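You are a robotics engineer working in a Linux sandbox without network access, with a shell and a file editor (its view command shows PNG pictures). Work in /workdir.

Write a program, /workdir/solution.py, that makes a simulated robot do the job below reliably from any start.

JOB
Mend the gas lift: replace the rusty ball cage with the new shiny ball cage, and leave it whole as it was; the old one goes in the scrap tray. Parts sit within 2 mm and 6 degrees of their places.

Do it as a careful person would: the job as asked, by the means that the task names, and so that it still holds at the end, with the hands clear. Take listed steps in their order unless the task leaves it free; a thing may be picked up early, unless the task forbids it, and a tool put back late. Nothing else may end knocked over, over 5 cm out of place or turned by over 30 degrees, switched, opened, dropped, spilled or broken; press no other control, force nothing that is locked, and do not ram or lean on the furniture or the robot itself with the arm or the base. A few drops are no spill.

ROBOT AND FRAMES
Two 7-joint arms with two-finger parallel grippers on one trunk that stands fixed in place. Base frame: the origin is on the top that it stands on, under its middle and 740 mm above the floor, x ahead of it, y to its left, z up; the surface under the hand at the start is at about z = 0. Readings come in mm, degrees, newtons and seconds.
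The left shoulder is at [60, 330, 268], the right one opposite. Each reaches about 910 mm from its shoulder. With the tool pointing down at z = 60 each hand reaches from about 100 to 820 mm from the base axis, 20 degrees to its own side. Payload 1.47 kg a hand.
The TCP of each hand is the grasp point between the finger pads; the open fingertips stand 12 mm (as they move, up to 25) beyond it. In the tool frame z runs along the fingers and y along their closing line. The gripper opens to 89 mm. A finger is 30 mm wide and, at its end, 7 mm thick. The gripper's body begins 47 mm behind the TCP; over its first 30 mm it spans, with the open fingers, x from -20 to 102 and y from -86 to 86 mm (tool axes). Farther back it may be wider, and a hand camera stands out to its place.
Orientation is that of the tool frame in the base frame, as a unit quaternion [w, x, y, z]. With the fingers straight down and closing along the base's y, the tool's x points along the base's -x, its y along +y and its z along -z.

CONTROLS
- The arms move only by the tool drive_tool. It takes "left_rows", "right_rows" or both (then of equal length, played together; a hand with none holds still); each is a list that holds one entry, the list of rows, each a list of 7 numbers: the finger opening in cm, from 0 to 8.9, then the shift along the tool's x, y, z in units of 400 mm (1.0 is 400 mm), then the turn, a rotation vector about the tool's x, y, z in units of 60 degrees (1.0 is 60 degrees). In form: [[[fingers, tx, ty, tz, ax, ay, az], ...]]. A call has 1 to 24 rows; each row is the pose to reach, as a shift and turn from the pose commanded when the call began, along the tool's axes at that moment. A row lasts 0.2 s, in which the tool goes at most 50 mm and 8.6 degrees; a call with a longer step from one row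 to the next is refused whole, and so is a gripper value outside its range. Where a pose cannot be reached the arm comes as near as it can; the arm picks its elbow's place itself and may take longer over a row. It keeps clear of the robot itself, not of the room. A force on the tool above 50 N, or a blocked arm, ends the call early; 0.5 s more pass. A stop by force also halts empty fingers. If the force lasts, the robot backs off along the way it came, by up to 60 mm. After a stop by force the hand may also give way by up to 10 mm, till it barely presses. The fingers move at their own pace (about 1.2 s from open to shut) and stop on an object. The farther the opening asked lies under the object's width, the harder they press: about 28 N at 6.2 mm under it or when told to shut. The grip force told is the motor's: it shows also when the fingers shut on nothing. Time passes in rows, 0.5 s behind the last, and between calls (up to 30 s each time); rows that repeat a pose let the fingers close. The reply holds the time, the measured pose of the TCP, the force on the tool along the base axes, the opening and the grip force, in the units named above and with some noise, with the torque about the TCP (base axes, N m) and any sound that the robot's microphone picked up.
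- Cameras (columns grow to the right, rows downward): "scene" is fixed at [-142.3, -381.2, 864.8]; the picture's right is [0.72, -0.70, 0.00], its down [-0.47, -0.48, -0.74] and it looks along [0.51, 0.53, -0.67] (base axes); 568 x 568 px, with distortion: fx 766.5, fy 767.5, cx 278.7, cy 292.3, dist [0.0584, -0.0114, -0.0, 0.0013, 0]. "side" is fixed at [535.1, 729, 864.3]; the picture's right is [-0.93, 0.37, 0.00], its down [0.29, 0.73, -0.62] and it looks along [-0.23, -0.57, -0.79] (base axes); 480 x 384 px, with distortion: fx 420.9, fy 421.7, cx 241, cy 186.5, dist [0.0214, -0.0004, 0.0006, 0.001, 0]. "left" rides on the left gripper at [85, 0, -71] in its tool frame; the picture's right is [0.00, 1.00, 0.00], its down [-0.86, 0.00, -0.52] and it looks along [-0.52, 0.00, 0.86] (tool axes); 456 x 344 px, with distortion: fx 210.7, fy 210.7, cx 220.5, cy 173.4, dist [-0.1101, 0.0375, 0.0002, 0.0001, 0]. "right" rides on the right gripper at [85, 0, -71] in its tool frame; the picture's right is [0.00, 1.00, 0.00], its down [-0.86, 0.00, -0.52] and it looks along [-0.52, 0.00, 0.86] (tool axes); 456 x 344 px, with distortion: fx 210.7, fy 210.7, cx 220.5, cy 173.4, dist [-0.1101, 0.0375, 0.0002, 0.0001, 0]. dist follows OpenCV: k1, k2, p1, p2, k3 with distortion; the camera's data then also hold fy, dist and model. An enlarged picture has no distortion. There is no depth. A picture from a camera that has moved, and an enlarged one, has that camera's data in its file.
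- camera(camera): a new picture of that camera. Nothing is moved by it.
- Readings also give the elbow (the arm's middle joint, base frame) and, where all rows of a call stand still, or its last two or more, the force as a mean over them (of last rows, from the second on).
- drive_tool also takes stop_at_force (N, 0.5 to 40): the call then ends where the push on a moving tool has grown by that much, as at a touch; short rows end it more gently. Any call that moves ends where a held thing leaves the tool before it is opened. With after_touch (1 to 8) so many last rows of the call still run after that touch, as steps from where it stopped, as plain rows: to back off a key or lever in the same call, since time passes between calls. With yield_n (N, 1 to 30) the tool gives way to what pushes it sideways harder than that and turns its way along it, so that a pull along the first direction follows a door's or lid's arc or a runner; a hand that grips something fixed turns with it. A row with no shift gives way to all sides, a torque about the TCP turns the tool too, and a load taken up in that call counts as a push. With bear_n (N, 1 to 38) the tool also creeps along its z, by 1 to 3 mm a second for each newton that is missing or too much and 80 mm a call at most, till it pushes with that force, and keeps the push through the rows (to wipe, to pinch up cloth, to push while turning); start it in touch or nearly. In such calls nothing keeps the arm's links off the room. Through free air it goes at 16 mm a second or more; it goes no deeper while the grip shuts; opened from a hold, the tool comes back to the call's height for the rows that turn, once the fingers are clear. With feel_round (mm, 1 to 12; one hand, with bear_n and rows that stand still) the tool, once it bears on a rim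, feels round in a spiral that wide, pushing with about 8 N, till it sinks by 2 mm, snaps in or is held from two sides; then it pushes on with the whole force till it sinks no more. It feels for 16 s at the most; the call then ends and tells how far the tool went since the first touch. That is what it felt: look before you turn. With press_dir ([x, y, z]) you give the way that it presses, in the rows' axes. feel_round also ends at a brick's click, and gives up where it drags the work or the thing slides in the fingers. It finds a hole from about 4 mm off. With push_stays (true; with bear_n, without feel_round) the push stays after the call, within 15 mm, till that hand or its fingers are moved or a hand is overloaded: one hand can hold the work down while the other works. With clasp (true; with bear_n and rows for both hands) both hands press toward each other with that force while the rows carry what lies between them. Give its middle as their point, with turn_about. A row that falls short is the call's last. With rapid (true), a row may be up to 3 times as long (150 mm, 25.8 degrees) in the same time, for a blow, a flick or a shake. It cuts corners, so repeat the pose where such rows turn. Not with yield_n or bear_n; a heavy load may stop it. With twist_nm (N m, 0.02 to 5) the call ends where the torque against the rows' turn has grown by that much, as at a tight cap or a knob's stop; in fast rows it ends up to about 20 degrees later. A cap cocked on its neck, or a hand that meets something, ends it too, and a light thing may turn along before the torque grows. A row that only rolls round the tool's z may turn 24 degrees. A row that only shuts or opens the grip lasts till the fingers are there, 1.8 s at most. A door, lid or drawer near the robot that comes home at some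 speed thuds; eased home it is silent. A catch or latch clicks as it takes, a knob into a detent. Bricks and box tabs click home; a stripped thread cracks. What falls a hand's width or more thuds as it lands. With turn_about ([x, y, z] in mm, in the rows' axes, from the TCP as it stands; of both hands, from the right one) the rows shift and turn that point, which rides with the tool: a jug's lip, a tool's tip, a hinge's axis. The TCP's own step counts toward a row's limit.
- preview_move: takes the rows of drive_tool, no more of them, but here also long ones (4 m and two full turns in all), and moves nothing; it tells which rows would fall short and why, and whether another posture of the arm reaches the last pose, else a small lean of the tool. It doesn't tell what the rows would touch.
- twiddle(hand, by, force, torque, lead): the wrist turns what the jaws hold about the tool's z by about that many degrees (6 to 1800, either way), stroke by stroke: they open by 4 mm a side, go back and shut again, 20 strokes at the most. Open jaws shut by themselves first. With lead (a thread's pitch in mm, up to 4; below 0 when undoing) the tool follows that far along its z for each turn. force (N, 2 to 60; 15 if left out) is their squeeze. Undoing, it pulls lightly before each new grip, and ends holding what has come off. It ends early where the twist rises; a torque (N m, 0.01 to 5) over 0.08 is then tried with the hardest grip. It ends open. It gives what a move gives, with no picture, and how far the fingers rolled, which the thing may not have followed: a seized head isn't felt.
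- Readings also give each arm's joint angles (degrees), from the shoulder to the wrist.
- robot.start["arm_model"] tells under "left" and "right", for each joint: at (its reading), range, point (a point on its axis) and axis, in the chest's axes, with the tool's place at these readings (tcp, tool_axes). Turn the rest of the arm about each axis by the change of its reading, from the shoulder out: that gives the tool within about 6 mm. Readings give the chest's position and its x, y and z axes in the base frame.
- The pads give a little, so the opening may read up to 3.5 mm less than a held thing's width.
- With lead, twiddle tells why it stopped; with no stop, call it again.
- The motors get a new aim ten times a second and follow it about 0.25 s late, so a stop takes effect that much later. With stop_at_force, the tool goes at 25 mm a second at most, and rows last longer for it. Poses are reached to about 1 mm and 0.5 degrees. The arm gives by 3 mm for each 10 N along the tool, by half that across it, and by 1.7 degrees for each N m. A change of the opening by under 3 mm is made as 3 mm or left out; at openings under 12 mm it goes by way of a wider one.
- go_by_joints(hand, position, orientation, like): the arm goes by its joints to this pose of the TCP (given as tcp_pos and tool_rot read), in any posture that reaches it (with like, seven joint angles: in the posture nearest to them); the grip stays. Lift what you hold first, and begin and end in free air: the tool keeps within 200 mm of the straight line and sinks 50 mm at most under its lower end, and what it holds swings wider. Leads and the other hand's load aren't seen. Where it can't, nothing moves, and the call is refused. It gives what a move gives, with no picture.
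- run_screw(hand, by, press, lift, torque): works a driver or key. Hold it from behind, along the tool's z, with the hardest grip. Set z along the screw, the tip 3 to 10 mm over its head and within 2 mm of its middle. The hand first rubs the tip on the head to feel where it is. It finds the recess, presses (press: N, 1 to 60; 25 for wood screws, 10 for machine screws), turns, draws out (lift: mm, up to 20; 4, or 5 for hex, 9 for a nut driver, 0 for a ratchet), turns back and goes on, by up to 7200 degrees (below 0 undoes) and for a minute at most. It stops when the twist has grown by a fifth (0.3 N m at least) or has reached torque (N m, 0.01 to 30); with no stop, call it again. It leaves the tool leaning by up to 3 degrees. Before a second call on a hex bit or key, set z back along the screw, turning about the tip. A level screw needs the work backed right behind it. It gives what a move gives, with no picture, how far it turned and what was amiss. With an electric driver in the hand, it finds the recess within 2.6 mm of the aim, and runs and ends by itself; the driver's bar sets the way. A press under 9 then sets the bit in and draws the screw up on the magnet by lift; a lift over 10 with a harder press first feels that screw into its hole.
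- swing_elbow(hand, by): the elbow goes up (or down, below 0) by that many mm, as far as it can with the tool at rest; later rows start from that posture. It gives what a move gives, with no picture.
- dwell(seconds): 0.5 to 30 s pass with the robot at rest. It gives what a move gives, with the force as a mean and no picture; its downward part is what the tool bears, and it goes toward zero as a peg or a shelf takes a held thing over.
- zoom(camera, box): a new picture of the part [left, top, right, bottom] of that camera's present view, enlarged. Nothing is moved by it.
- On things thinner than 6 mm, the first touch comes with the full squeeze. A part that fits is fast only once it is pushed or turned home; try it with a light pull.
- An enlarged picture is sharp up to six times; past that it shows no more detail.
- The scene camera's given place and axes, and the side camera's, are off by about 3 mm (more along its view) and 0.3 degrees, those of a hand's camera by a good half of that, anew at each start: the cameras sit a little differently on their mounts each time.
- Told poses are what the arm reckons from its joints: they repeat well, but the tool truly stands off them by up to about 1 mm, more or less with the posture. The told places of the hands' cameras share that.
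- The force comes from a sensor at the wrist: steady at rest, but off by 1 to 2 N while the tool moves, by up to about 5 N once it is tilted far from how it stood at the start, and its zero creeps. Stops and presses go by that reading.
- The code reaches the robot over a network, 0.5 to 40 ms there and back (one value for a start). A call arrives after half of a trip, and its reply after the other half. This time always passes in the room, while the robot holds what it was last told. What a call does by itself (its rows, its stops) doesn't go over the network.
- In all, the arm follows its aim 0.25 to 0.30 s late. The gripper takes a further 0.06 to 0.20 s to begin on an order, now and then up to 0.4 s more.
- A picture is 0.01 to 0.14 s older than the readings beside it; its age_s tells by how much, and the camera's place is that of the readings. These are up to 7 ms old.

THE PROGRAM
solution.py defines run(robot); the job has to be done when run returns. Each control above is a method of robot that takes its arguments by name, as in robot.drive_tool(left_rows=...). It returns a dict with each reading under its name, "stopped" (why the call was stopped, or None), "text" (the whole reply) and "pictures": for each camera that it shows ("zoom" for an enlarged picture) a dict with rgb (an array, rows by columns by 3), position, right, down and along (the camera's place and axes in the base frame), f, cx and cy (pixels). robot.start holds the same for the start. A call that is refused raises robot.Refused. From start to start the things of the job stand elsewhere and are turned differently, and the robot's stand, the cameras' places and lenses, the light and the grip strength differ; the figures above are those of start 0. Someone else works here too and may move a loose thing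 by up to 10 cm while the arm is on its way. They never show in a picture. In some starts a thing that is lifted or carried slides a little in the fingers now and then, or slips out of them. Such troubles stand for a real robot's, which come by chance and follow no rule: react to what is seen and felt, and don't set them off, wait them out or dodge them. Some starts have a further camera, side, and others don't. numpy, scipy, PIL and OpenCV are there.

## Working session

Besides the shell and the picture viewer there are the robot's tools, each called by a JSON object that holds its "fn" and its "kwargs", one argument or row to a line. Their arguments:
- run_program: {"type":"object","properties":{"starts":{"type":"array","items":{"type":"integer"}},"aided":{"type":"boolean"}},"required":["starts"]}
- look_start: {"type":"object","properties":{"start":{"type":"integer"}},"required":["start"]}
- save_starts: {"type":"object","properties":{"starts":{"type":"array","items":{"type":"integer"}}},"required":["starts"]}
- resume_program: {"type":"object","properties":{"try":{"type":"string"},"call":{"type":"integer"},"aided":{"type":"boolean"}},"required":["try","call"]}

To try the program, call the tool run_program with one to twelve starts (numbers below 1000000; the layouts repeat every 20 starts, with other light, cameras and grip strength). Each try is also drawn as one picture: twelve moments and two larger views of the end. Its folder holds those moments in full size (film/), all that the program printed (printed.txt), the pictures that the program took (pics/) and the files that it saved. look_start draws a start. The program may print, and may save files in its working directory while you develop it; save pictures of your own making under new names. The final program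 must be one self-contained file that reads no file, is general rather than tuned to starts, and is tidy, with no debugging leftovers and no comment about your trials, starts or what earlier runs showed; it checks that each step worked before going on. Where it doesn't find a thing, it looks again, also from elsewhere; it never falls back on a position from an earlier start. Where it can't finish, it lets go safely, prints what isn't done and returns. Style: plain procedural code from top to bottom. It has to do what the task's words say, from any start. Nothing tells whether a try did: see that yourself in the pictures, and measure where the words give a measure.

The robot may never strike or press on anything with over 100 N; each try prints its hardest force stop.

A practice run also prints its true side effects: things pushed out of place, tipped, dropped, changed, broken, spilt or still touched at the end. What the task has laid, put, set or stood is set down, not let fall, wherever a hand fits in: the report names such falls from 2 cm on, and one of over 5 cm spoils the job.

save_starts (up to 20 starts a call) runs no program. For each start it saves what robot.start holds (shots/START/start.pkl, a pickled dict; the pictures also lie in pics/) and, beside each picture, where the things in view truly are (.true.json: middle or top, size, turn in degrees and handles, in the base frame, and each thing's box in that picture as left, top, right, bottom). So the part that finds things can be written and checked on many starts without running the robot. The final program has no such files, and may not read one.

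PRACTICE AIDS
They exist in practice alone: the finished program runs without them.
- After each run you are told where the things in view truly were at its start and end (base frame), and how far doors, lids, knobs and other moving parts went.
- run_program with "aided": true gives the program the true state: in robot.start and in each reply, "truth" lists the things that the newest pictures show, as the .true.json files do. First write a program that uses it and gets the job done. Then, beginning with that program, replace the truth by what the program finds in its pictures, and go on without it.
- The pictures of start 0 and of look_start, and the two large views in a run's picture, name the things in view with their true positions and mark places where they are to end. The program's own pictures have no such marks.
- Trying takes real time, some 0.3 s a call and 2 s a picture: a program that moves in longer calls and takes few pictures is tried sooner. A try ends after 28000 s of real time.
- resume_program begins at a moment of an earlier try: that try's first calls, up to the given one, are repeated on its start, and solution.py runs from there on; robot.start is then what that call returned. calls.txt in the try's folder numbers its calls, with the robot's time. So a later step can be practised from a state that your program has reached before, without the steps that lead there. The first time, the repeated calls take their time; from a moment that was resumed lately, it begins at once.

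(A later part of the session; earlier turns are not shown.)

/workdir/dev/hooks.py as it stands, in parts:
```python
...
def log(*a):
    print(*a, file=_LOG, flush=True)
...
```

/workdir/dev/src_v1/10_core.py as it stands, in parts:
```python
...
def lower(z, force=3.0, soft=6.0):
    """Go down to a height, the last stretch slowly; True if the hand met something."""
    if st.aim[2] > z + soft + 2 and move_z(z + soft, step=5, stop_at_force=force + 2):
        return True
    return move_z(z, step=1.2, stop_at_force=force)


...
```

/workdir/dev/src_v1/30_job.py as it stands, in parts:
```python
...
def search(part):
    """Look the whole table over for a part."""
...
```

```bash
cd /workdir; cat src/20_see.py
```

```text
# ---------------------------------------------------------------- seeing

def project(pic, points):
    seen = (points - pic["position"]) @ np.array([pic["right"], pic["down"], pic["along"]]).T
    xy = seen[..., :2] / np.maximum(seen[..., 2:], 1)
    if "dist" in pic:
        r2 = (xy ** 2).sum(-1, keepdims=True)
        xy = xy * (1 + pic["dist"][0] * r2 + pic["dist"][1] * r2 ** 2)
    return xy * pic["f"] + [pic["cx"], pic["cy"]]


def sample(image, pixels):
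    pixels = np.clip(pixels, -1e4, 1e4).astype(np.float32)
    return cv2.remap(image, pixels, None, cv2.INTER_LINEAR)


def look(point=None, width=0.0):
    """A picture of the hand camera: all of its view, or a patch so wide round a point."""
    tcp, rot = tool_pose()
    if point is None:
        pic = st.robot.camera(camera="right")["pictures"]["right"]
    else:
        view = dict(st.lens, position=tcp + rot @ st.lens["position"])
        view.update({axis: rot @ st.lens[axis] for axis in ("right", "down", "along")})
        size = np.array(view["rgb"].shape[1::-1])
        half = size / 2 * np.clip(width * view["f"] / norm(point - view["position"]) / size[1], 1 / 6, 1)
        middle = np.clip(project(view, point), half, size - half)
        box = np.rint(np.r_[middle - half, middle + half]).astype(int).tolist()
        pic = st.robot.zoom(camera="right", box=box)["pictures"]["zoom"]
    return dict(pic, position=pic["position"] + rot @ st.bias)


def shows(pic, points, colour):
    """Which points of a 2-D array of points have a colour in a picture."""
    rgb = sample(pic["rgb"], project(pic, points)).astype(np.float32) / 255
    hsv = cv2.cvtColor(np.minimum(rgb * st.balance, 1).astype(np.float32), cv2.COLOR_RGB2HSV)
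    hsv[..., 0] = (hsv[..., 0] + 60) % 360 - 60
    inside = {name: ((hsv >= np.array(COLOURS[name])[:, 0]) & (hsv <= np.array(COLOURS[name])[:, 1])).all(-1)
              for name in (colour, "green")}
    return inside[colour] & rgb.any(-1) & ~(inside["green"] & (colour == "pale"))


def level(z):
    return np.dstack([GRID, np.full(GRID.shape[:2], float(z))])


def ring_share(mask, inner, outer):
    """For every cell, the share of a mask in a ring around it."""
    span = np.arange(-np.ceil(outer / CELL), np.ceil(outer / CELL) + 1) * CELL
    distance = np.hypot(span[:, None], span)
    ring = ((distance >= inner) & (distance <= outer)).astype(np.float32)
    return cv2.filter2D(mask.astype(np.float32), -1, ring / ring.sum(), borderType=cv2.BORDER_CONSTANT)


def peaks(score, least, z):
    """The places where a score over the table peaks, best first."""
    found, score = [], score.copy()
    while score.max() > least and len(found) < 6:
        xy = GRID[np.unravel_index(score.argmax(), score.shape)]
        found.append(np.r_[xy, z])
        score[norm(GRID - xy, axis=-1) < 25] = 0
    return found


def radials(view, axis, degrees):
    """Directions square to an axis, counted from the side that faces the camera."""
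    near = view - axis * (view @ axis)
    near = near / norm(near)
    angle = np.radians(degrees)[:, None]
    return np.cos(angle) * near + np.sin(angle) * np.cross(axis, near)


def outline(part, view, axis):
    """Points on the edges that a part shows, with the direction of the edge at each."""
    points, tangents = [], []
    for radius, below, arc in part.edges:
        out = radials(view, axis, np.linspace(-arc, arc, arc // 3, endpoint=False))
        points.append(radius * out - below * axis)
        tangents.append(np.cross(axis, out))
    aside = norm(np.cross(view, axis))
    if part.height > 10 and aside > 2 * part.radius:
        flank = np.degrees(np.arccos(part.radius / aside))
        for out in radials(view, axis, np.array([-flank, flank])):
            points.append(part.radius * out - np.outer(np.linspace(0.2, 0.9, 15), part.height * axis))
            tangents.append(np.tile(axis, (15, 1)))
    return np.vstack(points), np.vstack(tangents)


def gradients(pic, blur):
    root = np.sqrt(pic["rgb"].astype(np.float32) + 10)
    gx, gy = (blur * ndimage.gaussian_filter(root, (blur, blur, 0), order) for order in ((0, 1, 0), (1, 0, 0)))
    return np.dstack([(gx * gx).sum(2), (gx * gy).sum(2), (gy * gy).sum(2)])


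def contrast(pic, field, part, places, axis):
    """The contrast across and along each outline point, for a part at each of the places."""
    middle = places.mean(0)
    points, tangents = outline(part, pic["position"] - middle, axis)
    u, v = (project(pic, middle + points + 0.1 * tangents) - project(pic, middle + points)).T
    xx, xy, yy = np.moveaxis(sample(field, project(pic, places[:, None] + points)), -1, 0)
    across = np.maximum(xx * v * v - 2 * xy * u * v + yy * u * u, 0) / (u * u + v * v + 1e-12)
    return np.sqrt(across), np.sqrt(np.maximum(xx + yy - across, 0))


def fit(pic, part, guess, reach, axes=(UP,), rises=(0,), tilts=(), level_known=False):
    """Lay a part's outline on the edges in a picture and tell how well it matches.

    The part is sought up to reach beside the guess, turned about its middle to each of
    the axes and brought nearer the camera by each of the rises in height. Then its place
    is refined, and its turn about the directions in tilts.
    """
    view = pic["position"] - guess
    pixel = norm(view) / pic["f"]
    stride = max(0.4, 2 * pixel, reach / 20)
    span = np.arange(-reach, reach + stride / 2, stride)
    beside = np.array([(x, y, 0) for x in span for y in span])
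    field = gradients(pic, max(2, 0.7 * stride / pixel))
    best = -1
    for trial in axes:
        for rise in rises:
            places = guess + beside + view * rise / view[2] + (trial - axes[0]) * part.height / 2
            scores = np.sqrt(contrast(pic, field, part, places, trial)[0]).mean(1)
            if scores.max() > best:
                best, start, start_axis = scores.max(), places[scores.argmax()], trial

    def pose(p):
        spin = sum((angle * about for angle, about in zip(p[3:], tilts)), np.zeros(3))
        axis = Rotation.from_rotvec(spin / max(part.radius / 2, part.height / 2)).apply(start_axis)
        return start + (p[0], p[1], 0) + (0 if level_known else 3 * p[2] * view / norm(view)), axis

    def misfit(p):
        place, axis = pose(p)
        return -np.sqrt(contrast(pic, field, part, place[None], axis)[0]).mean()

    p = np.zeros(3 + len(tilts))
    for blur in (max(2, 0.5 * stride / pixel), 1.2):
        field = gradients(pic, blur)
        simplex = np.vstack([p, p + 0.3 * np.eye(len(p))])
        p = optimize.minimize(misfit, p, method="Nelder-Mead",
                              options=dict(initial_simplex=simplex, xatol=0.02, fatol=1e-4, maxfev=300)).x
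    place, axis = pose(p)
    across, along = contrast(pic, field, part, place[None], axis)
    grain = np.sqrt(np.median(field[..., 0] + field[..., 2]))
    sharp = np.sum((across > 2 * along) & (across > 2 * grain)) / max(np.count_nonzero(across), 0.6 * across.size)
    face = place + np.linspace(*part.face, 3)[:, None, None] * radials(view, axis, np.arange(0, 360, 6))
    coloured = shows(pic, face, part.colour).mean()
    note(pic, part, guess, place, axis, sharp, coloured)  # DEV
    return SimpleNamespace(place=place, axis=axis, sharp=sharp, good=sharp > 0.58 and coloured > 0.35)


# ---------------------------------------------------------------- the lie of the table

def surveys():
    """Pictures straight down on the table from one place after another."""
    for x, y in ((300, -100), (300, 130), (520, -300), (520, -60), (420, 150), (400, -450)):
        point = np.array([min(x, st.far - 200), y, 370.0])
        rot = down(min(0, bearing(point) - 25), 25)
        if reachable(point, rot):
            fly(point, rot)
            yield look()


def white_balance(pic):
    """Gains that give the table its own colour in this light."""
    pixels = pic["rgb"][:190, 100:380].reshape(-1, 3) + 1.0
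    greenness = pixels[:, 1] / pixels[:, [0, 2]].max(1)
    table = np.median(pixels[greenness > np.percentile(greenness, 50)], axis=0)
    log('   balance', table)  # DEV
    return np.array([0.92, 1, 0.86]) * table[1] / table


def find_tray(pic):
    """The tray's middle and the turn of its long side, if the picture shows all of it."""
    labels, count = ndimage.label(ndimage.binary_opening(shows(pic, level(22), "orange"), iterations=2))
    if count:
        cells = GRID[labels == 1 + np.bincount(labels[labels > 0] - 1).argmax()]
        middle, size, angle = cv2.minAreaRect(cells.astype(np.float32))
        log('   tray', np.round(middle), np.round(size), round(angle))  # DEV
        if np.allclose(sorted(size), (110, 140), atol=18):
            return SimpleNamespace(middle=np.array(middle), yaw=angle + 90 * (size[0] < size[1]))
    return None


def tray_margin(points):
    """How far inside the tray's outer edge the points lie."""
    local = (points[..., :2] - st.tray.middle) @ turn("z", st.tray.yaw)[:2, :2]
    return np.min((70, 55) - np.abs(local), axis=-1)


def find_lift(pic):
    """The top of the tube, known by the red cap on the white washer on the black tube."""
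    top = LIFT_HEIGHT + HEAD.seat
    score = (ring_share(shows(pic, level(top + 15), "red"), 0, 8)
             * ring_share(shows(pic, level(top), "pale"), 11, 16)
             * ring_share(~shows(pic, level(top), "pale"), 19, 24))
    log('   lift score', score.max())  # DEV
    for guess in peaks(score, 0.08, top)[:3]:
        found = fit(look(guess, 90), HEAD, guess, 12, level_known=True)
        if found.good:
            return found.place - HEAD.seat * UP
    return None


def find_spare(pic):
    """Where the new cage should be: over the middle of its small wooden block."""
    wood = ndimage.binary_closing(shows(pic, level(12), "wood"), iterations=6)
    score = ring_share(wood, 0, 27) - 3 * ring_share(wood, 42, 52)
    log('   block score', score.max(), peaks(score, 0.5, SPARE_HEIGHT))  # DEV
    return next(iter(peaks(score, 0.5, SPARE_HEIGHT)), None)


def map_table(views):
    """The heights of what stays put: bare table, low things, the leaflet, the lift, the wall."""
    bare = np.any([shows(pic, level(0), "green") for pic in views], axis=0)
    bare = ndimage.binary_closing(ndimage.binary_opening(bare), iterations=2) | (tray_margin(GRID) > -15)
    height = np.where(bare, 0.0, 34.0)
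    paper = np.any([shows(pic, level(0), "pale") for pic in views], axis=0) & ~bare
    paper &= (GRID[..., 0] > 160) & (GRID[..., 0] < st.far - 30)
    labels, count = ndimage.label(ndimage.binary_opening(paper, iterations=2))
    sheets = [labels == n for n in range(1, count + 1) if np.sum(labels == n) * CELL ** 2 > 2500]
    sheets = [s for s in sheets if norm(GRID[s] - st.lift[:2], axis=-1).min() < 300]
    if sheets:
        hull = cv2.convexHull(np.argwhere(np.any(sheets, axis=0))[:, ::-1].astype(np.int32))
        leaflet = cv2.fillConvexPoly(np.zeros(bare.shape, np.uint8), hull, 1)
        height = np.maximum(height, np.minimum(1.8 * CELL * np.cumsum(leaflet, axis=0), 270))
    if SHINY.place is not None:
        height[norm(GRID - SHINY.place[:2], axis=-1) < 45] = 14
    from_lift = norm(GRID - st.lift[:2], axis=-1)
    height[from_lift < 70] = np.maximum(height[from_lift < 70], 12)
    height[from_lift < 42] = 46
    height[from_lift < 28] = LIFT_HEIGHT + CAP.seat
    height[GRID[..., 0] > st.far] = 1000
    return height


def explore():
    """Find the lift, the new cage and the tray, and map the table."""
    views = []
    for pic in surveys():
        if not views:
            st.balance = white_balance(pic)
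        views.append(pic)
        table_rows = shows(pic, level(0), "green").sum(1) * CELL > 100
        st.far = max(st.far, GRID[table_rows, 0, 0].max(initial=0))
        st.lift = find_lift(pic) if st.lift is None else st.lift
        SHINY.place = find_spare(pic) if SHINY.place is None else SHINY.place
        st.tray = st.tray or find_tray(pic)
        if len(views) > 2 and st.tray and st.lift is not None and SHINY.place is not None:
            break
    if st.lift is None or not st.tray:
        raise Failed("the lift or the scrap tray was not found")
    st.fixed = map_table(views)
    log('   far', st.far); dump('map', st.fixed)  # DEV


def seat(part):
    return st.lift + part.seat * UP


def working_yaw():
    """The hand's yaw for all work on the rod: it must get there with room to spare."""
    if norm(st.lift[:2] - SHOULDER * (1, -1)) < 230:
        go_by_joints("left", LEFT_REST, down(60), [58, -38, -50, 99, -29, 106, -114])
    ends = [st.lift + (-8, 12, -10), st.lift + (-8, 12, 170)]
    for yaw in yaws_near(-7.5):
        if -179 < yaw < bearing(st.lift) - 15 and all(reachable(end, down(yaw)) for end in ends):
            return yaw
    raise Failed("the lift is out of reach")


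def measure_lift():
    """Get the lift's axis from close by, and its height by a touch on the tube's top.

    The touch also tells how far the hand camera is off along the tool.
    """
    st.yaw = working_yaw()
    set_fingers(40)
    fly(seat(HEAD) + 65 * UP, down(st.yaw))
    found = fit(look(seat(HEAD), 70), HEAD, seat(HEAD), 8)
    if not found.good:
        raise Failed("the top of the lift does not look as it should")
    head = found.place
    move(head + 35 * UP)
    if not lower(head[2] - HEAD.seat + fingertip(40) - 9, soft=16):
        raise Failed("the fingers did not meet the top of the tube")
    st.lift = np.r_[head[:2], tool_pose()[0][2] - fingertip(40)]
    st.bias[2] = head[2] - seat(HEAD)[2]
    st.table = st.lift[2] - LIFT_HEIGHT
    log('   CAL', st.lift, st.bias)  # DEV
    move_z(st.aim[2] + 40)
    for part in (CAP, TUBE, RACE, RUSTY, LOWER_RACE):
        part.place = seat(part)
```

```bash
cd /workdir; cat src/30_job.py; cat dev/hooks.py; cat dev/x1.py; cat dev/x2.py
```

```text
# ---------------------------------------------------------------- finding parts

def on_rod(place):
    return norm(place[:2] - st.lift[:2]) < 8


def yaws_near(yaw):
    return sorted(np.arange(yaw - 345, yaw + 180, 15), key=lambda trial: abs(trial - yaw))


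def grip_point(part, place):
    return place + (fingertip(2 * part.radius) - part.depth) * UP


def room_for(part, place):
    """The map without a part and what it lies on."""
    height = heights(without=(part, CAP) if part.height < 10 else (part,))
    around = norm(GRID - place[:2], axis=-1) < 26
    height[around] = np.minimum(height[around], place[2] - part.height)
    return height


def grip_turn(part, place, yaw):
    """The hand's orientation, near a yaw, in which it fits round a part standing at a place."""
    if on_rod(place):
        return down(st.yaw)
    poses = [(grip_point(part, place), down(trial)) for trial in yaws_near(yaw) if trial > -179]
    pose = best_pose(poses, 2 * part.radius + 10, room_for(part, place))
    if pose is None:
        raise Again(f"the hand cannot get at the place of the {part.name}")
    return pose[1]


def inspect(part, guess, reach=5.0, rises=(0,)):
    """Hover over a place and measure the part there; None if it is not there."""
    for _ in range(3):
        rot = grip_turn(part, guess, st.yaw)
        point = guess + (50 + 2 * reach + max(rises) + 12 * bool(st.held)) * UP
        point[2] += max(0, overlaps(heights(), point + carried_points() @ rot.T).max() + 8)
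        fly(point, rot)
        found = fit(look(guess, 2 * (part.radius + reach) + 15 + max(rises)), part, guess, reach, rises=rises)
        if not found.good or (norm(found.place - guess) < 4 and reach <= 5):
            break
        guess, reach, rises = found.place, 4.0, (0,)
    return found.place if found.good else None


def sightings(pic, part):
    """Places in a picture from above that may hold a part."""
    plane = level(min(part.height, 20))
    new = ~shows(pic, plane, "green") & (heights() == 0)
    score = np.max([ring_share(mask, 0, part.radius) - ring_share(mask, part.radius + 6, part.radius + 14)
                    for mask in (new, shows(pic, plane, part.colour))], axis=0)
    score[st.fixed > 100] = 0
    guesses = []
    for guess in peaks(score, 0.3, part.height):
        found = fit(look(guess, 2 * part.radius + 50), part, guess, 12, rises=(0, 15, 30))
        taken = any(other.place is not None and norm(other.place - found.place) < 12 and other.radius == part.radius
                    for other in PARTS)
        if found.sharp > 0.55 and not taken:
            guesses.append(found)
    return [found.place for found in sorted(guesses, key=lambda found: -found.sharp)]


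def search(part):
    """Look the whole table over for a part."""
    for pic in surveys():
        for guess in sightings(pic, part):
            place = inspect(part, guess, 12, rises=(-12, -6, 0, 6, 12))
            if place is not None:
                return place
    st.robot.camera(camera='scene')  # DEV
    raise Failed(f"the {part.name} was not found")


def locate(part, reach=5.0):
    """Find a part: where it was left, else anywhere on the table."""
    guess, part.place = part.place, None
    if guess is not None:
        part.place = inspect(part, guess, reach)
    if part.place is None:
        part.place = search(part)


# ---------------------------------------------------------------- taking parts

def take(part):
    """Grip the part under the hand and lift it clear."""
    place, rot = part.place.copy(), down(yaw_of(st.rot))
    point = grip_point(part, place)
    if on_rod(place) and part in (RUSTY, SHINY):
        point[2] += part.depth - 3
    set_fingers(2 * part.radius + (6 if part is WASHER else 10))
    move(np.r_[point[:2], place[2] + 31], rot)
    if not lower(point[2]):
        trim(point, (1, 1, 0.45))
    elif tool_pose()[0][2] > place[2] + fingertip(st.opening) - 1:
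        raise Again(f"the fingers met something above the {part.name}")
    elif part.height < 4:
        move_z(st.aim[2] - 1)
    set_fingers(0)
    if not holds(part):
        raise Again(f"the fingers missed the {part.name}")
    tcp, rot = tool_pose()
    st.held, st.hang, st.hang_axis = part, rot.T @ (place - tcp), rot.T @ part.axis
    part.place = None
    part.spin -= yaw_of(rot)
    if move_z(st.aim[2] + 24, step=5, stop_at_force=35 if part is CAP else 15):
        raise Again(f"the {part.name} does not come free")
    if on_rod(place):
        below = RUSTY if part is RACE else LOWER_RACE
        if part in (RACE, RUSTY) and below.place is not None and on_rod(below.place):
            if fit(look(below.place, 45), below, below.place, 2).sharp < 0.5:
                move_z(tcp[2] + 1, step=5)
                raise Again(f"the {below.name} came up with the {part.name}")
        move_z(st.aim[2] + max(0, st.lift[2] + ROD_TIP + 10 + part.height - held_place()[2]), step=15)


def held_place():
    tcp, rot = tool_pose()
    return tcp + rot @ st.hang


def check_hold():
    """Measure how the part sits in the fingers."""
    part, (tcp, rot) = st.held, tool_pose()
    guess, axis = held_place(), rot @ st.hang_axis
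    pic = look(guess - axis * part.height / 4, 2 * part.radius + 20 + 0.7 * part.height)
    found = fit(pic, part, guess, 5, axes=[axis], rises=(-5, 0, 5), tilts=[rot[:, 1]])
    if found.good:
        log('   hang', part.name, st.hang, '->', rot.T @ (found.place - tcp), 'axis', rot.T @ found.axis)  # DEV
        st.hang, st.hang_axis = rot.T @ (found.place - tcp), rot.T @ found.axis
        if not st.bias[1]:
            st.bias[1], st.hang[1] = -st.hang[1], 0
            st.lift = st.lift + st.bias[1] * rot[:, 1]
    return found.good


def let_go():
    """Open the fingers and draw the hand straight up; the part stays where it is or falls."""
    part, st.held = st.held, None
    width = st.reading["right_finger_gap"]
    if part:
        part.place, part.axis, width = held_place(), UP, 2 * part.radius
        part.spin += yaw_of(st.rot)
        if on_rod(part.place):
            part.place = seat(part)
    set_fingers(min(width + 10, 89))
    move_z(max(st.aim[2] + 40, st.lift[2] + ROD_TIP + 40 if on_rod(st.aim) else 0), step=20)


# ---------------------------------------------------------------- putting parts

def set_down(part, ground):
    """Stand the held part on the surface at a point, by touch."""
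    place = ground + part.height * UP
    rot = grip_turn(part, place, -part.spin if part is TUBE else st.yaw)
    fly(place + 25 * UP - rot @ st.hang, rot)
    check_hold()
    move(place + 12 * UP - rot @ st.hang)
    if not lower(st.aim[2] - 20, soft=13):
        raise Again(f"the {part.name} found nothing to stand on")
    let_go()
    part.place[2] = place[2]


def parking_spot(part):
    """Bare table near the lift where a part is in nobody's way."""
    height = heights()
    room = ndimage.distance_transform_edt(height == 0) * CELL
    good = (room > part.radius + 22) & (norm(GRID - SHOULDER, axis=-1) > 290) & (GRID[..., 0] > 150)
    for other in [st.tray.middle] + [p.place[:2] for p in PARTS if p.place is not None]:
        good &= norm((GRID - other) / ((150, 115) if part is TUBE else (90, 90)), axis=-1) > 1
    spots = GRID[::5, ::5][good[::5, ::5]]
    spots = spots[np.argsort(norm(spots - st.lift[:2], axis=1))]
    poses = [(grip_point(part, np.r_[spot, part.height]), down(st.yaw)) for spot in spots]
    pose = best_pose(poses, 2 * part.radius + 10, ndimage.maximum_filter(height, 11), allowed=0)
    if pose is None:
        raise Failed(f"there is no room for the {part.name}")
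    return np.r_[pose[0][:2], st.table]


def park(part):
    set_down(part, parking_spot(part))


def park_on_cap(part):
    """A thin part is easier to take up again from the top of the cap."""
    top = inspect(CAP, CAP.place)
    set_down(part, parking_spot(part) if top is None else top)


def scrap(part):
    """Lay the held part in the middle of the tray."""
    for _ in range(4):
        middle = np.r_[st.tray.middle, st.table + 4]
        rot = grip_turn(part, middle + part.height * UP, st.yaw)
        fly(middle + 150 * UP, rot)
        st.tray = find_tray(look()) or next(filter(None, map(find_tray, surveys())), None)
        if not st.tray:
            raise Failed("the scrap tray is gone")
        if norm(st.tray.middle - middle[:2]) < 15:
            break
    set_down(part, np.r_[st.tray.middle, middle[2]])


def check_tube():
    """The tube goes on only with its label turned as it was and the washer over its hole."""
    top = held_place() + WASHER.seat * UP
    washer = fit(look(top, 70), WASHER, top, 10)
    astray = washer.good and norm((washer.place - top)[:2]) > 1.4
    log('   washer off', washer.place - top, 'spin', TUBE.spin + st.yaw)  # DEV
    if astray or abs(TUBE.spin + st.yaw) > 5:
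        park(TUBE)
        if astray:
            WASHER.place = TUBE.place + WASHER.seat * UP
            locate(WASHER, 12)
            bring(WASHER, park_on_cap)
        raise Again("the tube or its washer sat wrongly in the hand")


def thread(part):
    """Bring the held part down over the rod to its seat."""
    rot = down(st.yaw)
    entry = st.lift + (ROD_TIP + part.height) * UP
    fly(entry + 10 * UP - rot @ st.hang, rot)
    check_hold()
    if part is TUBE:
        check_tube()
    point = entry + 3 * UP - rot @ st.hang
    move(point, rot)
    trim(point, (0.7, 0.7, 2))
    goal = (seat(part) - rot @ st.hang)[2]
    rest = max(goal, seat(TUBE if part is WASHER else LOWER_RACE)[2] + fingertip(2 * part.radius))
    stalls = 0
    while lower(goal - 2, force=6, soft=8) and st.aim[2] > rest + 2:
        stalls += 1
        if stalls % 3 == 0:
            drive([np.zeros(6)] * 3, bear_n=8, feel_round=3)
        if stalls > 8:
            move_z(point[2] + 8, step=8)
            park(part)
            raise Again(f"the {part.name} does not go on the rod")
    if part is CAP:
        push_home()
    let_go()


def push_home():
    """Press the cap until it snaps on."""
    st.heard = ""
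    for _ in range(10):
        move_z(st.aim[2] - 2, step=1)
        if "snap" in st.heard or st.reading["right_contact_force"][2] > 28:
            break
    log('   snapped', "snap" in st.heard)  # DEV
    move_z(tool_pose()[0][2], step=3)


# ---------------------------------------------------------------- the job

def lies_at(part, place):
    found = inspect(part, place)
    log('   PUT', part.name, place, found)  # DEV
    part.place = place if found is None else found
    return found is not None and abs(found[2] - place[2]) < 2.5


def bring(part, put):
    """Take a part from wherever it is, put it, and see that it is there."""
    for _ in range(8):
        try:
            locate(part)
            take(part)
            put(part)
            if lies_at(part, part.place):
                return
        except Again as trouble:
            print(f"Once more: {trouble}.")
            log('AGAIN', trouble)  # DEV
            let_go()
    raise Failed(f"the {part.name} could not be put in its place")


def mend():
    go_by_joints("left", LEFT_REST, down(60), [-15, -15, -5, 100, 0, 95, -140])
    go_by_joints("right", [300, -100, 370], down(0, 25), [35, -15, 0, 105, 0, 110, -145])
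    explore()
    measure_lift()
    locate(SHINY, 14)
    bring(CAP, park)
    bring(TUBE, park)
    bring(RACE, park_on_cap)
    bring(RUSTY, scrap)
    for part in (LOWER_RACE, SHINY, RACE, TUBE, WASHER, CAP):
        expected = part.place is None or on_rod(part.place)
        if not (expected and lies_at(part, seat(part))):
            bring(part, thread)
    next(surveys())


def run(robot):
    st.robot, st.reading = robot, robot.start
    st.aim, st.rot = tool_pose()
    lens = robot.start["pictures"]["right"]
    st.lens = dict(lens, position=st.rot.T @ (lens["position"] - st.aim))
    st.lens.update({axis: st.rot.T @ lens[axis] for axis in ("right", "down", "along")})
    st.opening, st.held, st.heard = 89.0, None, ""
    st.bias, st.balance = np.zeros(3), np.ones(3)
    st.lift, st.tray, st.far, st.fixed = None, None, 500.0, np.full(GRID.shape[:2], 270.0)
    for part in PARTS:
        part.place, part.axis, part.spin = None, UP, 0.0
    try:
        mend()
        print("Done.")
    except (Failed, Again, robot.Refused) as trouble:
        print("Not done:", trouble)
        log('FAILED', trouble)  # DEV

# ---------------------------------------------------------------- dev hooks
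import pickle as _pk, traceback as _tb, time as _time
from PIL import Image as _Im
np.set_printoptions(precision=2, suppress=True, linewidth=220)
_LOG = open('log.txt', 'w')
_N = [0]
def log(*a):
    print(*a, file=_LOG, flush=True)
def _stack():
    return '>'.join(f.name for f in _tb.extract_stack() if f.filename.endswith('solution.py') and not f.name.startswith('_') and f.name not in ('run', 'call', 'move', 'look', '<module>', '<lambda>', '<listcomp>'))
class _Proxy:
    def __init__(s, r): s._r = r; s.start = r.start; s.Refused = r.Refused; s.last = r.start; s.n = 0
    def __getattr__(s, name):
        fn = getattr(s._r, name)
        def call(**kw):
            try: r = fn(**kw)
            except s._r.Refused as e:
                log('REFUSED', name, str(e)[:300]); raise
            s.n += 1
            if 'right_tcp_pos' in r: s.last = r
            if name in ('camera', 'zoom'):
                _N[0] += 1
                p = r['pictures']['zoom' if name == 'zoom' else kw['camera']]
                nm = f'p{_N[0]:03d}'
                _Im.fromarray(p['rgb']).save(nm + '.png')
                _pk.dump({'pic': {k: v for k, v in p.items() if k != 'rgb'}, 'truth': r.get('truth'), 'bias': getattr(st, 'bias', None), 'last': {k: v for k, v in s.last.items() if k not in ('pictures', 'arm_model')}}, open(nm + '.pkl', 'wb'))
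                log(f'#{s.n}   pic {nm} {_stack()}')
            elif name == 'preview_move':
                if 'every row is in reach' not in r['text']: log(f'#{s.n}   preview', r['text'][:200].replace('\n', ' '))
            else:
                h = kw.get('hand') or ('left' if 'left_rows' in kw else 'right')
                w, x, y, z = r[h + '_tool_rot']
                e = Rotation.from_matrix(Rotation.from_quat([x, y, z, w]).as_matrix() @ np.diag([-1., 1, -1])).as_euler('ZYX', degrees=True)
                extra = ' | '.join(l[:160] for l in r['text'].split('\n') if l.strip() and not l.startswith(('left', 'right', 'chest', 'clock', 'head', 'stopped in')))
                log(f"#{s.n} [{r['clock']:.1f}] {_stack()} {h[0]} p={r[h+'_tcp_pos']} ypr={e.round(1)} F={r[h+'_contact_force']} g={r[h+'_finger_gap']}/{r[h+'_gripper_force']} J={np.round(r[h+'_joint angles']).astype(int)}" + (f" STOP {r['stopped'][:90]}" if r['stopped'] else '') + (' >> ' + extra if extra else ''))
            return r
        return call
_run = run
def run(robot):
    try: _run(_Proxy(robot))
    except Exception:
        log(_tb.format_exc()); print(_tb.format_exc()[-600:])
_M = [0]
def note(pic, part, guess, place, axis, sharp, coloured):
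    log(f'   FIT p{_N[0]:03d} {part.name} guess={guess} got={place} axis={axis} sharp={sharp:.2f} col={coloured:.2f}')
    im = np.ascontiguousarray(pic['rgb']).copy()
    pts = project(pic, place + outline(part, pic['position'] - place, axis)[0])
    for u, v in pts[::2]: cv2.circle(im, (int(round(u)), int(round(v))), 1, (0, 255, 255), -1)
    cv2.putText(im, f'{part.name} {sharp:.2f} {coloured:.2f}', (4, im.shape[0] - 6), 0, .5, (255, 255, 0), 1)
    _M[0] += 1
    _Im.fromarray(im).save(f'f{_N[0]:03d}.png')
    _pk.dump(dict(part=part.name, guess=guess, place=place, axis=axis, position=pic['position'], balance=st.balance), open(f'f{_N[0]:03d}.pkl', 'wb'))
def dump(name, a):
    _Im.fromarray(np.clip(np.sqrt(a / 270) * 255, 0, 255).astype(np.uint8)).save(name + '.png')

def setup(robot):
    st.robot, st.reading = robot, robot.start
    st.aim, st.rot = tool_pose()
    lens = robot.camera(camera='right')["pictures"]["right"]
    st.lens = dict(lens, position=st.rot.T @ (lens["position"] - st.aim))
    st.lens.update({axis: st.rot.T @ lens[axis] for axis in ("right", "down", "along")})
    st.opening, st.held, st.heard = st.reading['right_finger_gap'], None, ""
    st.bias, st.balance = np.zeros(3), np.ones(3)

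def tz(tag):
    r = st.robot.zoom(camera='right', box=[150,110,290,215])
    log('TRUTH', tag, st.reading['right_contact_force'], [(t['name'][:8], t['centre'], t['yaw'], t['tilt']) for t in r['truth'] if 'race' in t['name'] or 'rusty' in t['name']])

def run(robot):
    setup(robot)
    import re
    log(robot.start['left_joint angles'])
    go_by_joints("left", [400, 480, 430], down(60), [-15, -15, -5, 100, 0, 95, -140])
    go_by_joints("right", [300, -100, 370], down(0, 25), [35, -15, 0, 105, 0, 110, -145])
    move(np.array([260., 130, 330]), down(0))
    for j1 in (20, 48, 75, 100):
        go_by_joints("left", [400, 480, 430], down(60), [j1, -15, -24 - j1, 100, 0, 95, -140])
        log('J', st.reading['left_joint angles'], st.reading['left_elbow'])
        for yaw in (-15, 0, 15, 30):
            out = []
            for z in (160, 200, 250, 340):
                t = robot.preview_move(right_rows=[[[4.0, *row_to(np.array([175 - 30, 200 + 34, z]), down(yaw)).tolist()]]])['text']
                m = re.search('short by ([0-9.]+)', t)
                out.append(45 - float(m.group(1)) if m else 45)
            log('ROOM', j1, yaw, out)

def truth_of(name):
    for cam in ('right', 'scene'):
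        for t in st.robot.camera(camera=cam)['truth']:
            if name in t['name'] and 'centre' in t:
                log('TRUTH', t); return t

def mend():
    go_by_joints("left", LEFT_REST, down(60), [-15, -15, -5, 100, 0, 95, -140])
    go_by_joints("right", [300, -100, 370], down(0, 25), [35, -15, 0, 105, 0, 110, -145])
    explore()
    measure_lift()
    for part, spot, pitch in ((CAP, (300, -60), 60), (TUBE, (330, -160), 45)):
        locate(part); take(part)
        fly(np.r_[spot, 50 if part is CAP else 125], down(-20, pitch))
        st.held = None
        set_fingers(80)
        move_z(250)
        next(surveys())
        t = truth_of('cap' if part is CAP else 'tube')
        c = np.array(t['centre']); look(c, 100 + part.height)
        for yaw in (-20, -110, -178):
            fly(c + (70 + part.height / 2) * UP, down(yaw)); look(c, 40 + 1.2 * part.height); truth_of('cap' if part is CAP else 'tube')
        fly(c + 200 * UP, down(-90))
```

```bash
cd /workdir; ls runs/026_start0 | head -60; python dev/sheet2.py 2 runs/026_start0/p009.png runs/026_start0/p010.png runs/026_start0/p012.png runs/026_start0/p014.png; cat dev/off.py; cat dev/sheet2.py
```

```text
calls.txt
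f002.pkl
f002.png
f005.pkl
f005.png
f006.pkl
f006.png
f016.pkl
f016.png
film
film.png
log.txt
map.png
p001.pkl
p001.png
p002.pkl
p002.png
p003.pkl
p003.png
p004.pkl
p004.png
p005.pkl
p005.png
p006.pkl
p006.png
p007.pkl
p007.png
p008.pkl
p008.png
p009.pkl
p009.png
p010.pkl
p010.png
p011.pkl
p011.png
p012.pkl
p012.png
p013.pkl
p013.png
p014.pkl
p014.png
p015.pkl
p015.png
p016.pkl
p016.png
p017.pkl
p017.png
p018.pkl
p018.png
p019.pkl
p019.png
pics
printed.txt
solution.py
import sys, pickle, glob, numpy as np
from PIL import Image
src=''.join(open(f).read() for f in sorted(glob.glob('/workdir/src/*.py')))
exec(src)
np.set_printoptions(precision=2, suppress=True, linewidth=200)
def log(*a): print(*a)
LAST={}
def note(pic, part, guess, place, axis, sharp, coloured): LAST.update(place=place,axis=axis,sharp=sharp,coloured=coloured)
def dump(*a): pass
def load(run,n):
    d=pickle.load(open(f'/workdir/runs/{run}/p{n:03d}.pkl','rb')); p=dict(d['pic'],rgb=np.array(Image.open(f'/workdir/runs/{run}/p{n:03d}.png')))
    try:
        f=pickle.load(open(f'/workdir/runs/{run}/f{n:03d}.pkl','rb')); p['position']=f['position']; st.balance=f['balance']
    except FileNotFoundError: f=None
    return p,f,d
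import sys
from PIL import Image, ImageDraw
cols=int(sys.argv[1]); names=sys.argv[2:]
ims=[Image.open(n).convert('RGB') for n in names]
ims=[i if i.width<=470 else i.resize((int(i.width*347/i.height),347)) for i in ims]
w=max(i.width for i in ims); h=max(i.height for i in ims)
rows=(len(ims)+cols-1)//cols
W=Image.new('RGB',(w*cols,h*rows))
for i,(im,n) in enumerate(zip(ims,names)):
    W.paste(im,((i%cols)*w,(i//cols)*h)); ImageDraw.Draw(W).text(((i%cols)*w+3,(i//cols)*h+3),n.replace('runs/','')[:-4],fill=(255,255,0))
W.save('/workdir/pics/a.png')
```

View /workdir/pics/a.png

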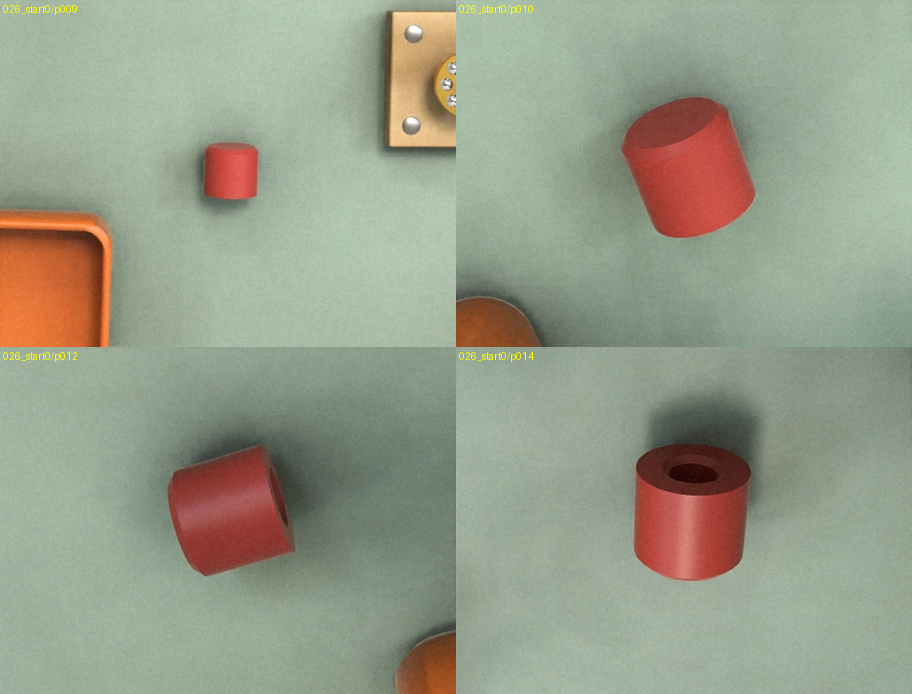

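```bash
cd /workdir; grep -l -E "slipped|left the tool" runs/*/log.txt runs/*/printed.txt 2>/dev/null; for r in 008_start0 012_start0 025_start13 025_start20; do echo == $r; grep -n -E -B1 "left the tool|thud" runs/$r/log.txt | cut -c1-260 | head -8; done; echo; grep -h "hang" runs/025_*/log.txt | sed 's/.*hang //' | awk '{print}' | sed -E 's/\[[^]]*\] -> //' | sort | awk 'NR%2==0' | cut -c1-90
```

```text
runs/025_start13/log.txt
runs/005_start0/printed.txt
runs/008_start0/printed.txt
runs/025_start13/printed.txt
== 008_start0
== 012_start0
== 025_start13
43-#41 [42.8] mend>bring>park>set_down>fly>move_z>drive r p=[373.9, 98.0, 228.3] ypr=[-7.7 -0.1 -0.2] F=[-0.1, 0.3, -0.2] g=19.5/27.9 J=[  44   12   11  102   -3   66 -117]
44:#42 [44.3] mend>bring>park>set_down>fly>drive r p=[270.5, 101.2, 227.6] ypr=[-7.7 -0.1 -0.3] F=[0.0, 0.5, -0.2] g=0.0/14.8 J=[  48    2   16  114   -1   64 -108] STOP stopped in row 5 (right hand): the held thing left the tool; the commanded pose is now the
== 025_start20
226-#198 [223.6] mend>bring>thread>lower>move_z>drive r p=[375.6, 149.3, 311.0] ypr=[-7.5  0.   0. ] F=[0.6, -0.9, -1.7] g=48.8/27.6 J=[  46   20   14   78   -5   83 -113] STOP stopped in row 3 (right hand): the force on the tool changed by as much as was aske
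227:#199 [236.8] mend>bring>thread>drive r p=[395.0, 145.6, 231.4] ypr=[-7.8 -3.2  3.1] F=[1.9, -0.7, -2.6] g=48.8/27.8 J=[  43   19   14   94   -7   64 -113] >> the right tool went since the first touch: [19.3, -3.7, -79.5] | heard: thud, thud

#101 [111.2] mend>bring>park_on_cap>set_down>lower>move_z>drive r p=[268.0, 149.1, 38.5] y
#111 [117.5] mend>bring>park_on_cap>set_down>lower>move_z>drive r p=[348.3, 120.2, 37.6] y
#128 [134.3] mend>bring>scrap>set_down>lower>move_z>drive r p=[432.5, -218.6, 31.6] ypr=[-
#137 [146.9] mend>bring>scrap>set_down>lower>move_z>drive r p=[480.8, -171.4, 31.1] ypr=[-
#139 [150.7] mend>bring>scrap>set_down>lower>move_z>drive r p=[182.3, -43.9, 30.9] ypr=[-7
#153 [162.7] mend>bring>scrap>set_down>lower>move_z>drive r p=[273.8, -276.4, 30.3] ypr=[-
#154 [164.5] mend>bring>thread>lower>move_z>drive r p=[325.9, 50.0, 183.1] ypr=[-7.5  0.  
#164 [178.1] mend>bring>thread>lower>move_z>drive r p=[371.3, 0.2, 182.4] ypr=[-7.5  0.1 -
#166 [174.5] mend>bring>scrap>set_down>lower>move_z>drive r p=[326.1, -241.0, 31.1] ypr=[-
#168 [188.4] mend>bring>scrap>set_down>lower>move_z>drive r p=[139.3, -82.1, 32.3] ypr=[-7
#179 [195.1] mend>bring>thread>lower>move_z>drive r p=[274.2, 200.5, 182.6] ypr=[-7.2 -0.4
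#196 [221.4] mend>bring>thread>lower>move_z>drive r p=[375.1, 149.4, 311.0] ypr=[-7.5  0. 
#198 [223.6] mend>bring>thread>lower>move_z>drive r p=[375.6, 149.3, 311.0] ypr=[-7.5  0. 
#20 [21.6] mend>measure_lift>lower>move_z>drive r p=[375.1, -0.8, 193.6] ypr=[-7.8 -0.2  0
#20 [22.0] mend>measure_lift>lower>move_z>drive r p=[372.5, 0.2, 193.6] ypr=[-8.   0.2 -0.
#20 [22.2] mend>measure_lift>lower>move_z>drive r p=[276.6, 50.3, 193.7] ypr=[-7.7 -0.1  0
#20 [23.4] mend>measure_lift>lower>move_z>drive r p=[376.1, 151.6, 193.6] ypr=[-7.9  0.4  
#20 [28.0] mend>measure_lift>lower>move_z>drive r p=[274.2, 199.8, 193.7] ypr=[-7.6 -0.2  
#200 [238.3] mend>bring>thread>lower>move_z>drive r p=[399.6, 144.8, 219.8] ypr=[-7.8 -3.6
#201 [240.1] mend>bring>thread>lower>move_z>drive r p=[404.7, 144.1, 205.0] ypr=[-8.1 -4.1
#21 [22.2] mend>measure_lift>lower>move_z>drive r p=[377.9, 50.8, 194.4] ypr=[-7.7 -0.1  0
#220 [248.6] mend>bring>thread>lower>move_z>drive r p=[173.6, 201.0, 210.6] ypr=[-7.6 -0.1
#225 [252.7] mend>bring>thread>lower>move_z>drive r p=[265.2, 201.2, 246.7] ypr=[-7.7 -0.2
#226 [253.8] mend>bring>thread>lower>move_z>drive r p=[265.5, 201.7, 245.9] ypr=[-7.9 -0.3
#229 [263.0] mend>bring>thread>lower>move_z>drive r p=[271.6, 201.7, 187.9] ypr=[-8.4  0. 
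#231 [265.3] mend>bring>thread>lower>move_z>drive r p=[271.0, 201.6, 185.5] ypr=[-8.4 -0.3
#47 [49.5] mend>bring>park>set_down>lower>move_z>drive r p=[229.6, 90.1, 27.6] ypr=[-7.2  
#47 [50.5] mend>bring>park>set_down>lower>move_z>drive r p=[180.0, 89.7, 26.5] ypr=[-7.7  
#47 [50.6] mend>bring>park>set_down>lower>move_z>drive r p=[270.0, 30.2, 26.1] ypr=[-7.5 -
#47 [53.7] mend>bring>park>set_down>lower>move_z>drive r p=[270.2, 249.7, 27.9] ypr=[-7.5 
#50 [52.3] mend>bring>park>set_down>lower>move_z>drive r p=[280.7, 89.6, 27.9] ypr=[-7.7  
#54 [58.0] mend>bring>park>set_down>lower>move_z>drive r p=[348.9, 120.1, 26.7] ypr=[-7.6 
#70 [81.7] mend>bring>park>set_down>lower>move_z>drive r p=[270.5, 109.6, 119.6] ypr=[-7.5
#71 [78.8] mend>bring>park>set_down>lower>move_z>drive r p=[369.9, -38.7, 117.6] ypr=[-7.2
#71 [80.1] mend>bring>park>set_down>lower>move_z>drive r p=[298.9, 99.5, 116.8] ypr=[-7.3 
#73 [83.8] mend>bring>park>set_down>lower>move_z>drive r p=[469.0, 60.7, 118.1] ypr=[-7.3 
#83 [88.5] mend>bring>park>set_down>lower>move_z>drive r p=[370.5, 289.3, 122.5] ypr=[-7.6
#97 [108.7] mend>bring>park_on_cap>set_down>lower>move_z>drive r p=[269.6, 250.2, 40.2] yp
#98 [105.0] mend>bring>park_on_cap>set_down>lower>move_z>drive r p=[267.8, 0.6, 38.2] ypr=
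#98 [107.1] mend>bring>park_on_cap>set_down>lower>move_z>drive r p=[400.4, -108.2, 38.0] y
cap [-0.12  1.21  9.4 ] axis [ 0.01 -0.   -1.  ]
cap [-0.22  0.11  8.87] axis [ 0. -0. -1.]
cap [-0.36 -0.04  9.25] axis [ 0.01 -0.   -1.  ]
cap [-0.38  0.34  9.74] axis [-0.   -0.01 -1.  ]
cap [-0.61  1.24  9.6 ] axis [ 0.01 -0.   -1.  ]
cap [-0.69  1.01  9.43] axis [ 0.01 -0.   -1.  ]
cap [-0.73 -1.29  9.82] axis [ 0.01  0.01 -1.  ]
cap [-0.91  0.44  9.3 ] axis [-0.  0. -1.]
cap [0.02 0.61 9.99] axis [ 0.01 -0.   -1.  ]
rusty cage [ 0.05 -0.13 22.97] axis [ 0. -0. -1.]
rusty cage [-0.18 -0.05 22.62] axis [ 0. -0. -1.]
rusty cage [-0.89 -0.03 23.08] axis [ 0.01 -0.   -1.  ]
rusty cage [-1.05 -0.11 23.07] axis [ 0.01 -0.   -1.  ]
rusty cage [-1.48  0.11 23.17] axis [ 0.  0. -1.]
shiny cage [-0.18  0.46 17.92] axis [ 0.01 -0.   -1.  ]
shiny cage [-0.33  0.03 17.74] axis [ 0.02  0.   -1.  ]
shiny cage [-0.58  0.   17.74] axis [ 0.01 -0.   -1.  ]
shiny cage [-0.89 -0.38 17.39] axis [ 0.01 -0.   -1.  ]
shiny cage [-1.46  0.29 16.98] axis [ 0.01 -0.   -1.  ]
tube [ 0.08 -0.22 -7.51] axis [-0. -0. -1.]
tube [ 0.38 -0.06 -6.51] axis [-0.  0. -1.]
tube [ 0.44  0.47 -7.08] axis [ 0.01  0.01 -1.  ]
tube [-0.02 -0.07 -6.8 ] axis [-0.   -0.01 -1.  ]
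tube [-0.17 -0.32 -7.25] axis [-0. -0. -1.]
tube [-0.23 -0.17 -7.21] axis [ 0.01 -0.01 -1.  ]
tube [-0.46 -0.31 -6.95] axis [-0. -0. -1.]
tube [-0.53 -0.16 -6.69] axis [-0. -0. -1.]
tube [-0.85 -0.21 -6.92] axis [ 0. -0. -1.]
tube [-11.01   0.03  -1.52] axis [ 0.03 -0.   -1.  ]
upper race [ 0.07  0.07 18.84] axis [ 0.  0. -1.]
upper race [-0.19  0.16 19.33] axis [ 0.01  0.   -1.  ]
upper race [-0.29 -0.21 19.85] axis [ 0.01  0.   -1.  ]
upper race [-0.45 -0.01 19.78] axis [ 0.02  0.   -1.  ]
upper race [-0.6  -0.06 19.6 ] axis [ 0.01  0.   -1.  ]
upper race [-0.69 -0.38 18.55] axis [ 0.  0. -1.]
upper race [-0.75  0.06 19.23] axis [ 0.01  0.   -1.  ]
upper race [-0.82  0.11 19.15] axis [ 0.01 -0.   -1.  ]
upper race [-1.44  0.62 18.43] axis [ 0.01 -0.   -1.  ]
upper race [-1.61 -0.1  19.51] axis [ 0.02 -0.   -1.  ]grep: runs/008_start0/log.txt: No such file or directory
```

```bash
cd /workdir; python - <<'EOF'
import re,glob
# gaps while holding, in-hand fit quality, and stalls in threading
from collections import defaultdict
gaps=defaultdict(list); sh=defaultdict(list); feel=0; stalls=defaultdict(list)
for f in sorted(glob.glob('runs/025_*/log.txt')+glob.glob('runs/013_*/log.txt')):
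    L=open(f).read().split('\n')
    for i,l in enumerate(L):
        if 'pic' in l and 'check_hold' in l and 'FIT' in L[i+1]:
            m=re.search(r'FIT p\d+ (.*) guess.*sharp=([\d.]+) col=([\d.]+)',L[i+1]); sh[m[1]].append((float(m[2]),float(m[3])))
            g=re.search(r'g=([\d.]+)/',L[i-1])
            if g: gaps[m[1]].append(float(g[1]))
        if 'first touch' in l: print(f,l[:60],l[-90:])
for k in sh: print(k,len(sh[k]),'sharp',sorted(s for s,c in sh[k])[:6],'col',sorted(c for s,c in sh[k])[:3],'gap',min(gaps[k]),max(gaps[k]))
EOF
for r in runs/025_*; do grep -c "thread>lower.*STOP" $r/log.txt; done | tr '\n' ' '; grep -h "thread>lower.*STOP" runs/025_start{14,16,17}/log.txt | cut -c1-135
```

```text
runs/013_start1/log.txt #293 [356.0] mend>bring>thread>drive r p=[372.9, 99.5, 194.3 4   15  106   -4   60 -125] >> the right tool went since the first touch: [0.1, -1.3, 0.0]
runs/013_start1/log.txt #297 [377.8] mend>bring>thread>drive r p=[372.6, 100.5, 194.    16  106   -4   61 -123] >> the right tool went since the first touch: [-0.6, 0.9, -0.1]
runs/013_start1/log.txt #301 [395.2] mend>bring>thread>drive r p=[372.2, 100.8, 194. eld from two sides; the com >> the right tool went since the first touch: [-0.5, 0.4, 0.3]
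runs/013_start7/log.txt #280 [323.1] mend>bring>thread>drive r p=[372.9, 49.6, 194.4 ld from two sides; the com >> the right tool went since the first touch: [-1.2, -0.8, 0.2]
runs/013_start7/log.txt #284 [344.5] mend>bring>thread>drive r p=[373.3, 50.3, 194.4    28  115   -4   58 -126] >> the right tool went since the first touch: [-0.3, 0.5, -0.1]
runs/013_start7/log.txt #288 [358.4] mend>bring>thread>drive r p=[372.8, 49.9, 194.1 ld from two sides; the com >> the right tool went since the first touch: [-1.0, -0.6, 0.0]
runs/025_start10/log.txt #203 [224.6] mend>bring>thread>drive r p=[274.2, 200.3, 182. d from two sides; the com >> the right tool went since the first touch: [0.2, -0.4, -22.7]
runs/025_start10/log.txt #228 [260.4] mend>bring>thread>drive r p=[269.3, 202.7, 223. ld from two sides; the com >> the right tool went since the first touch: [3.7, 0.9, -20.8]
runs/025_start10/log.txt #232 [273.4] mend>bring>thread>drive r p=[273.8, 200.2, 160. d from two sides; the com >> the right tool went since the first touch: [2.5, -1.4, -24.6]
runs/025_start20/log.txt #199 [236.8] mend>bring>thread>drive r p=[395.0, 145.6, 231. 113] >> the right tool went since the first touch: [19.3, -3.7, -79.5] | heard: thud, thud
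cap 36 sharp [0.91, 0.92, 0.93, 0.93, 0.93, 0.94] col [0.99, 0.99, 1.0] gap 19.5 20.1
tube 41 sharp [0.25, 0.67, 0.72, 0.72, 0.72, 0.72] col [0.46, 0.66, 0.71] gap 48.8 50.0
upper race 37 sharp [0.72, 0.8, 0.81, 0.82, 0.84, 0.84] col [0.89, 0.91, 0.92] gap 25.0 26.1
rusty cage 27 sharp [0.87, 0.88, 0.88, 0.88, 0.89, 0.89] col [0.98, 0.99, 0.99] gap 22.6 23.8
shiny cage 18 sharp [0.9, 0.91, 0.92, 0.94, 0.94, 0.94] col [0.96, 0.96, 0.97] gap 23.0 23.8
end washer 8 sharp [0.82, 0.82, 0.84, 0.87, 0.89, 0.91] col [0.7, 0.76, 0.77] gap 32.8 33.6
10 0 1 1 1 1 2 0 2 6 2 1 #193 [206.0] mend>bring>thread>lower>move_z>drive r p=[377.3, 49.2, 183.2] ypr=[-7.6  0.1  0.1] F=[-0.2, 0.1, 0.7] g=23.2/28.0 J=[  43 
#164 [180.8] mend>bring>thread>lower>move_z>drive r p=[323.5, 150.7, 183.3] ypr=[-7.2  0.2 -0. ] F=[-0.3, -0.5, 0.9] g=23.1/22.0 J=[  4
#179 [193.3] mend>bring>thread>lower>move_z>drive r p=[374.1, 0.6, 182.5] ypr=[-7.3  0.   0. ] F=[-0.4, 0.4, 0.5] g=23.2/27.7 J=[  38  
```

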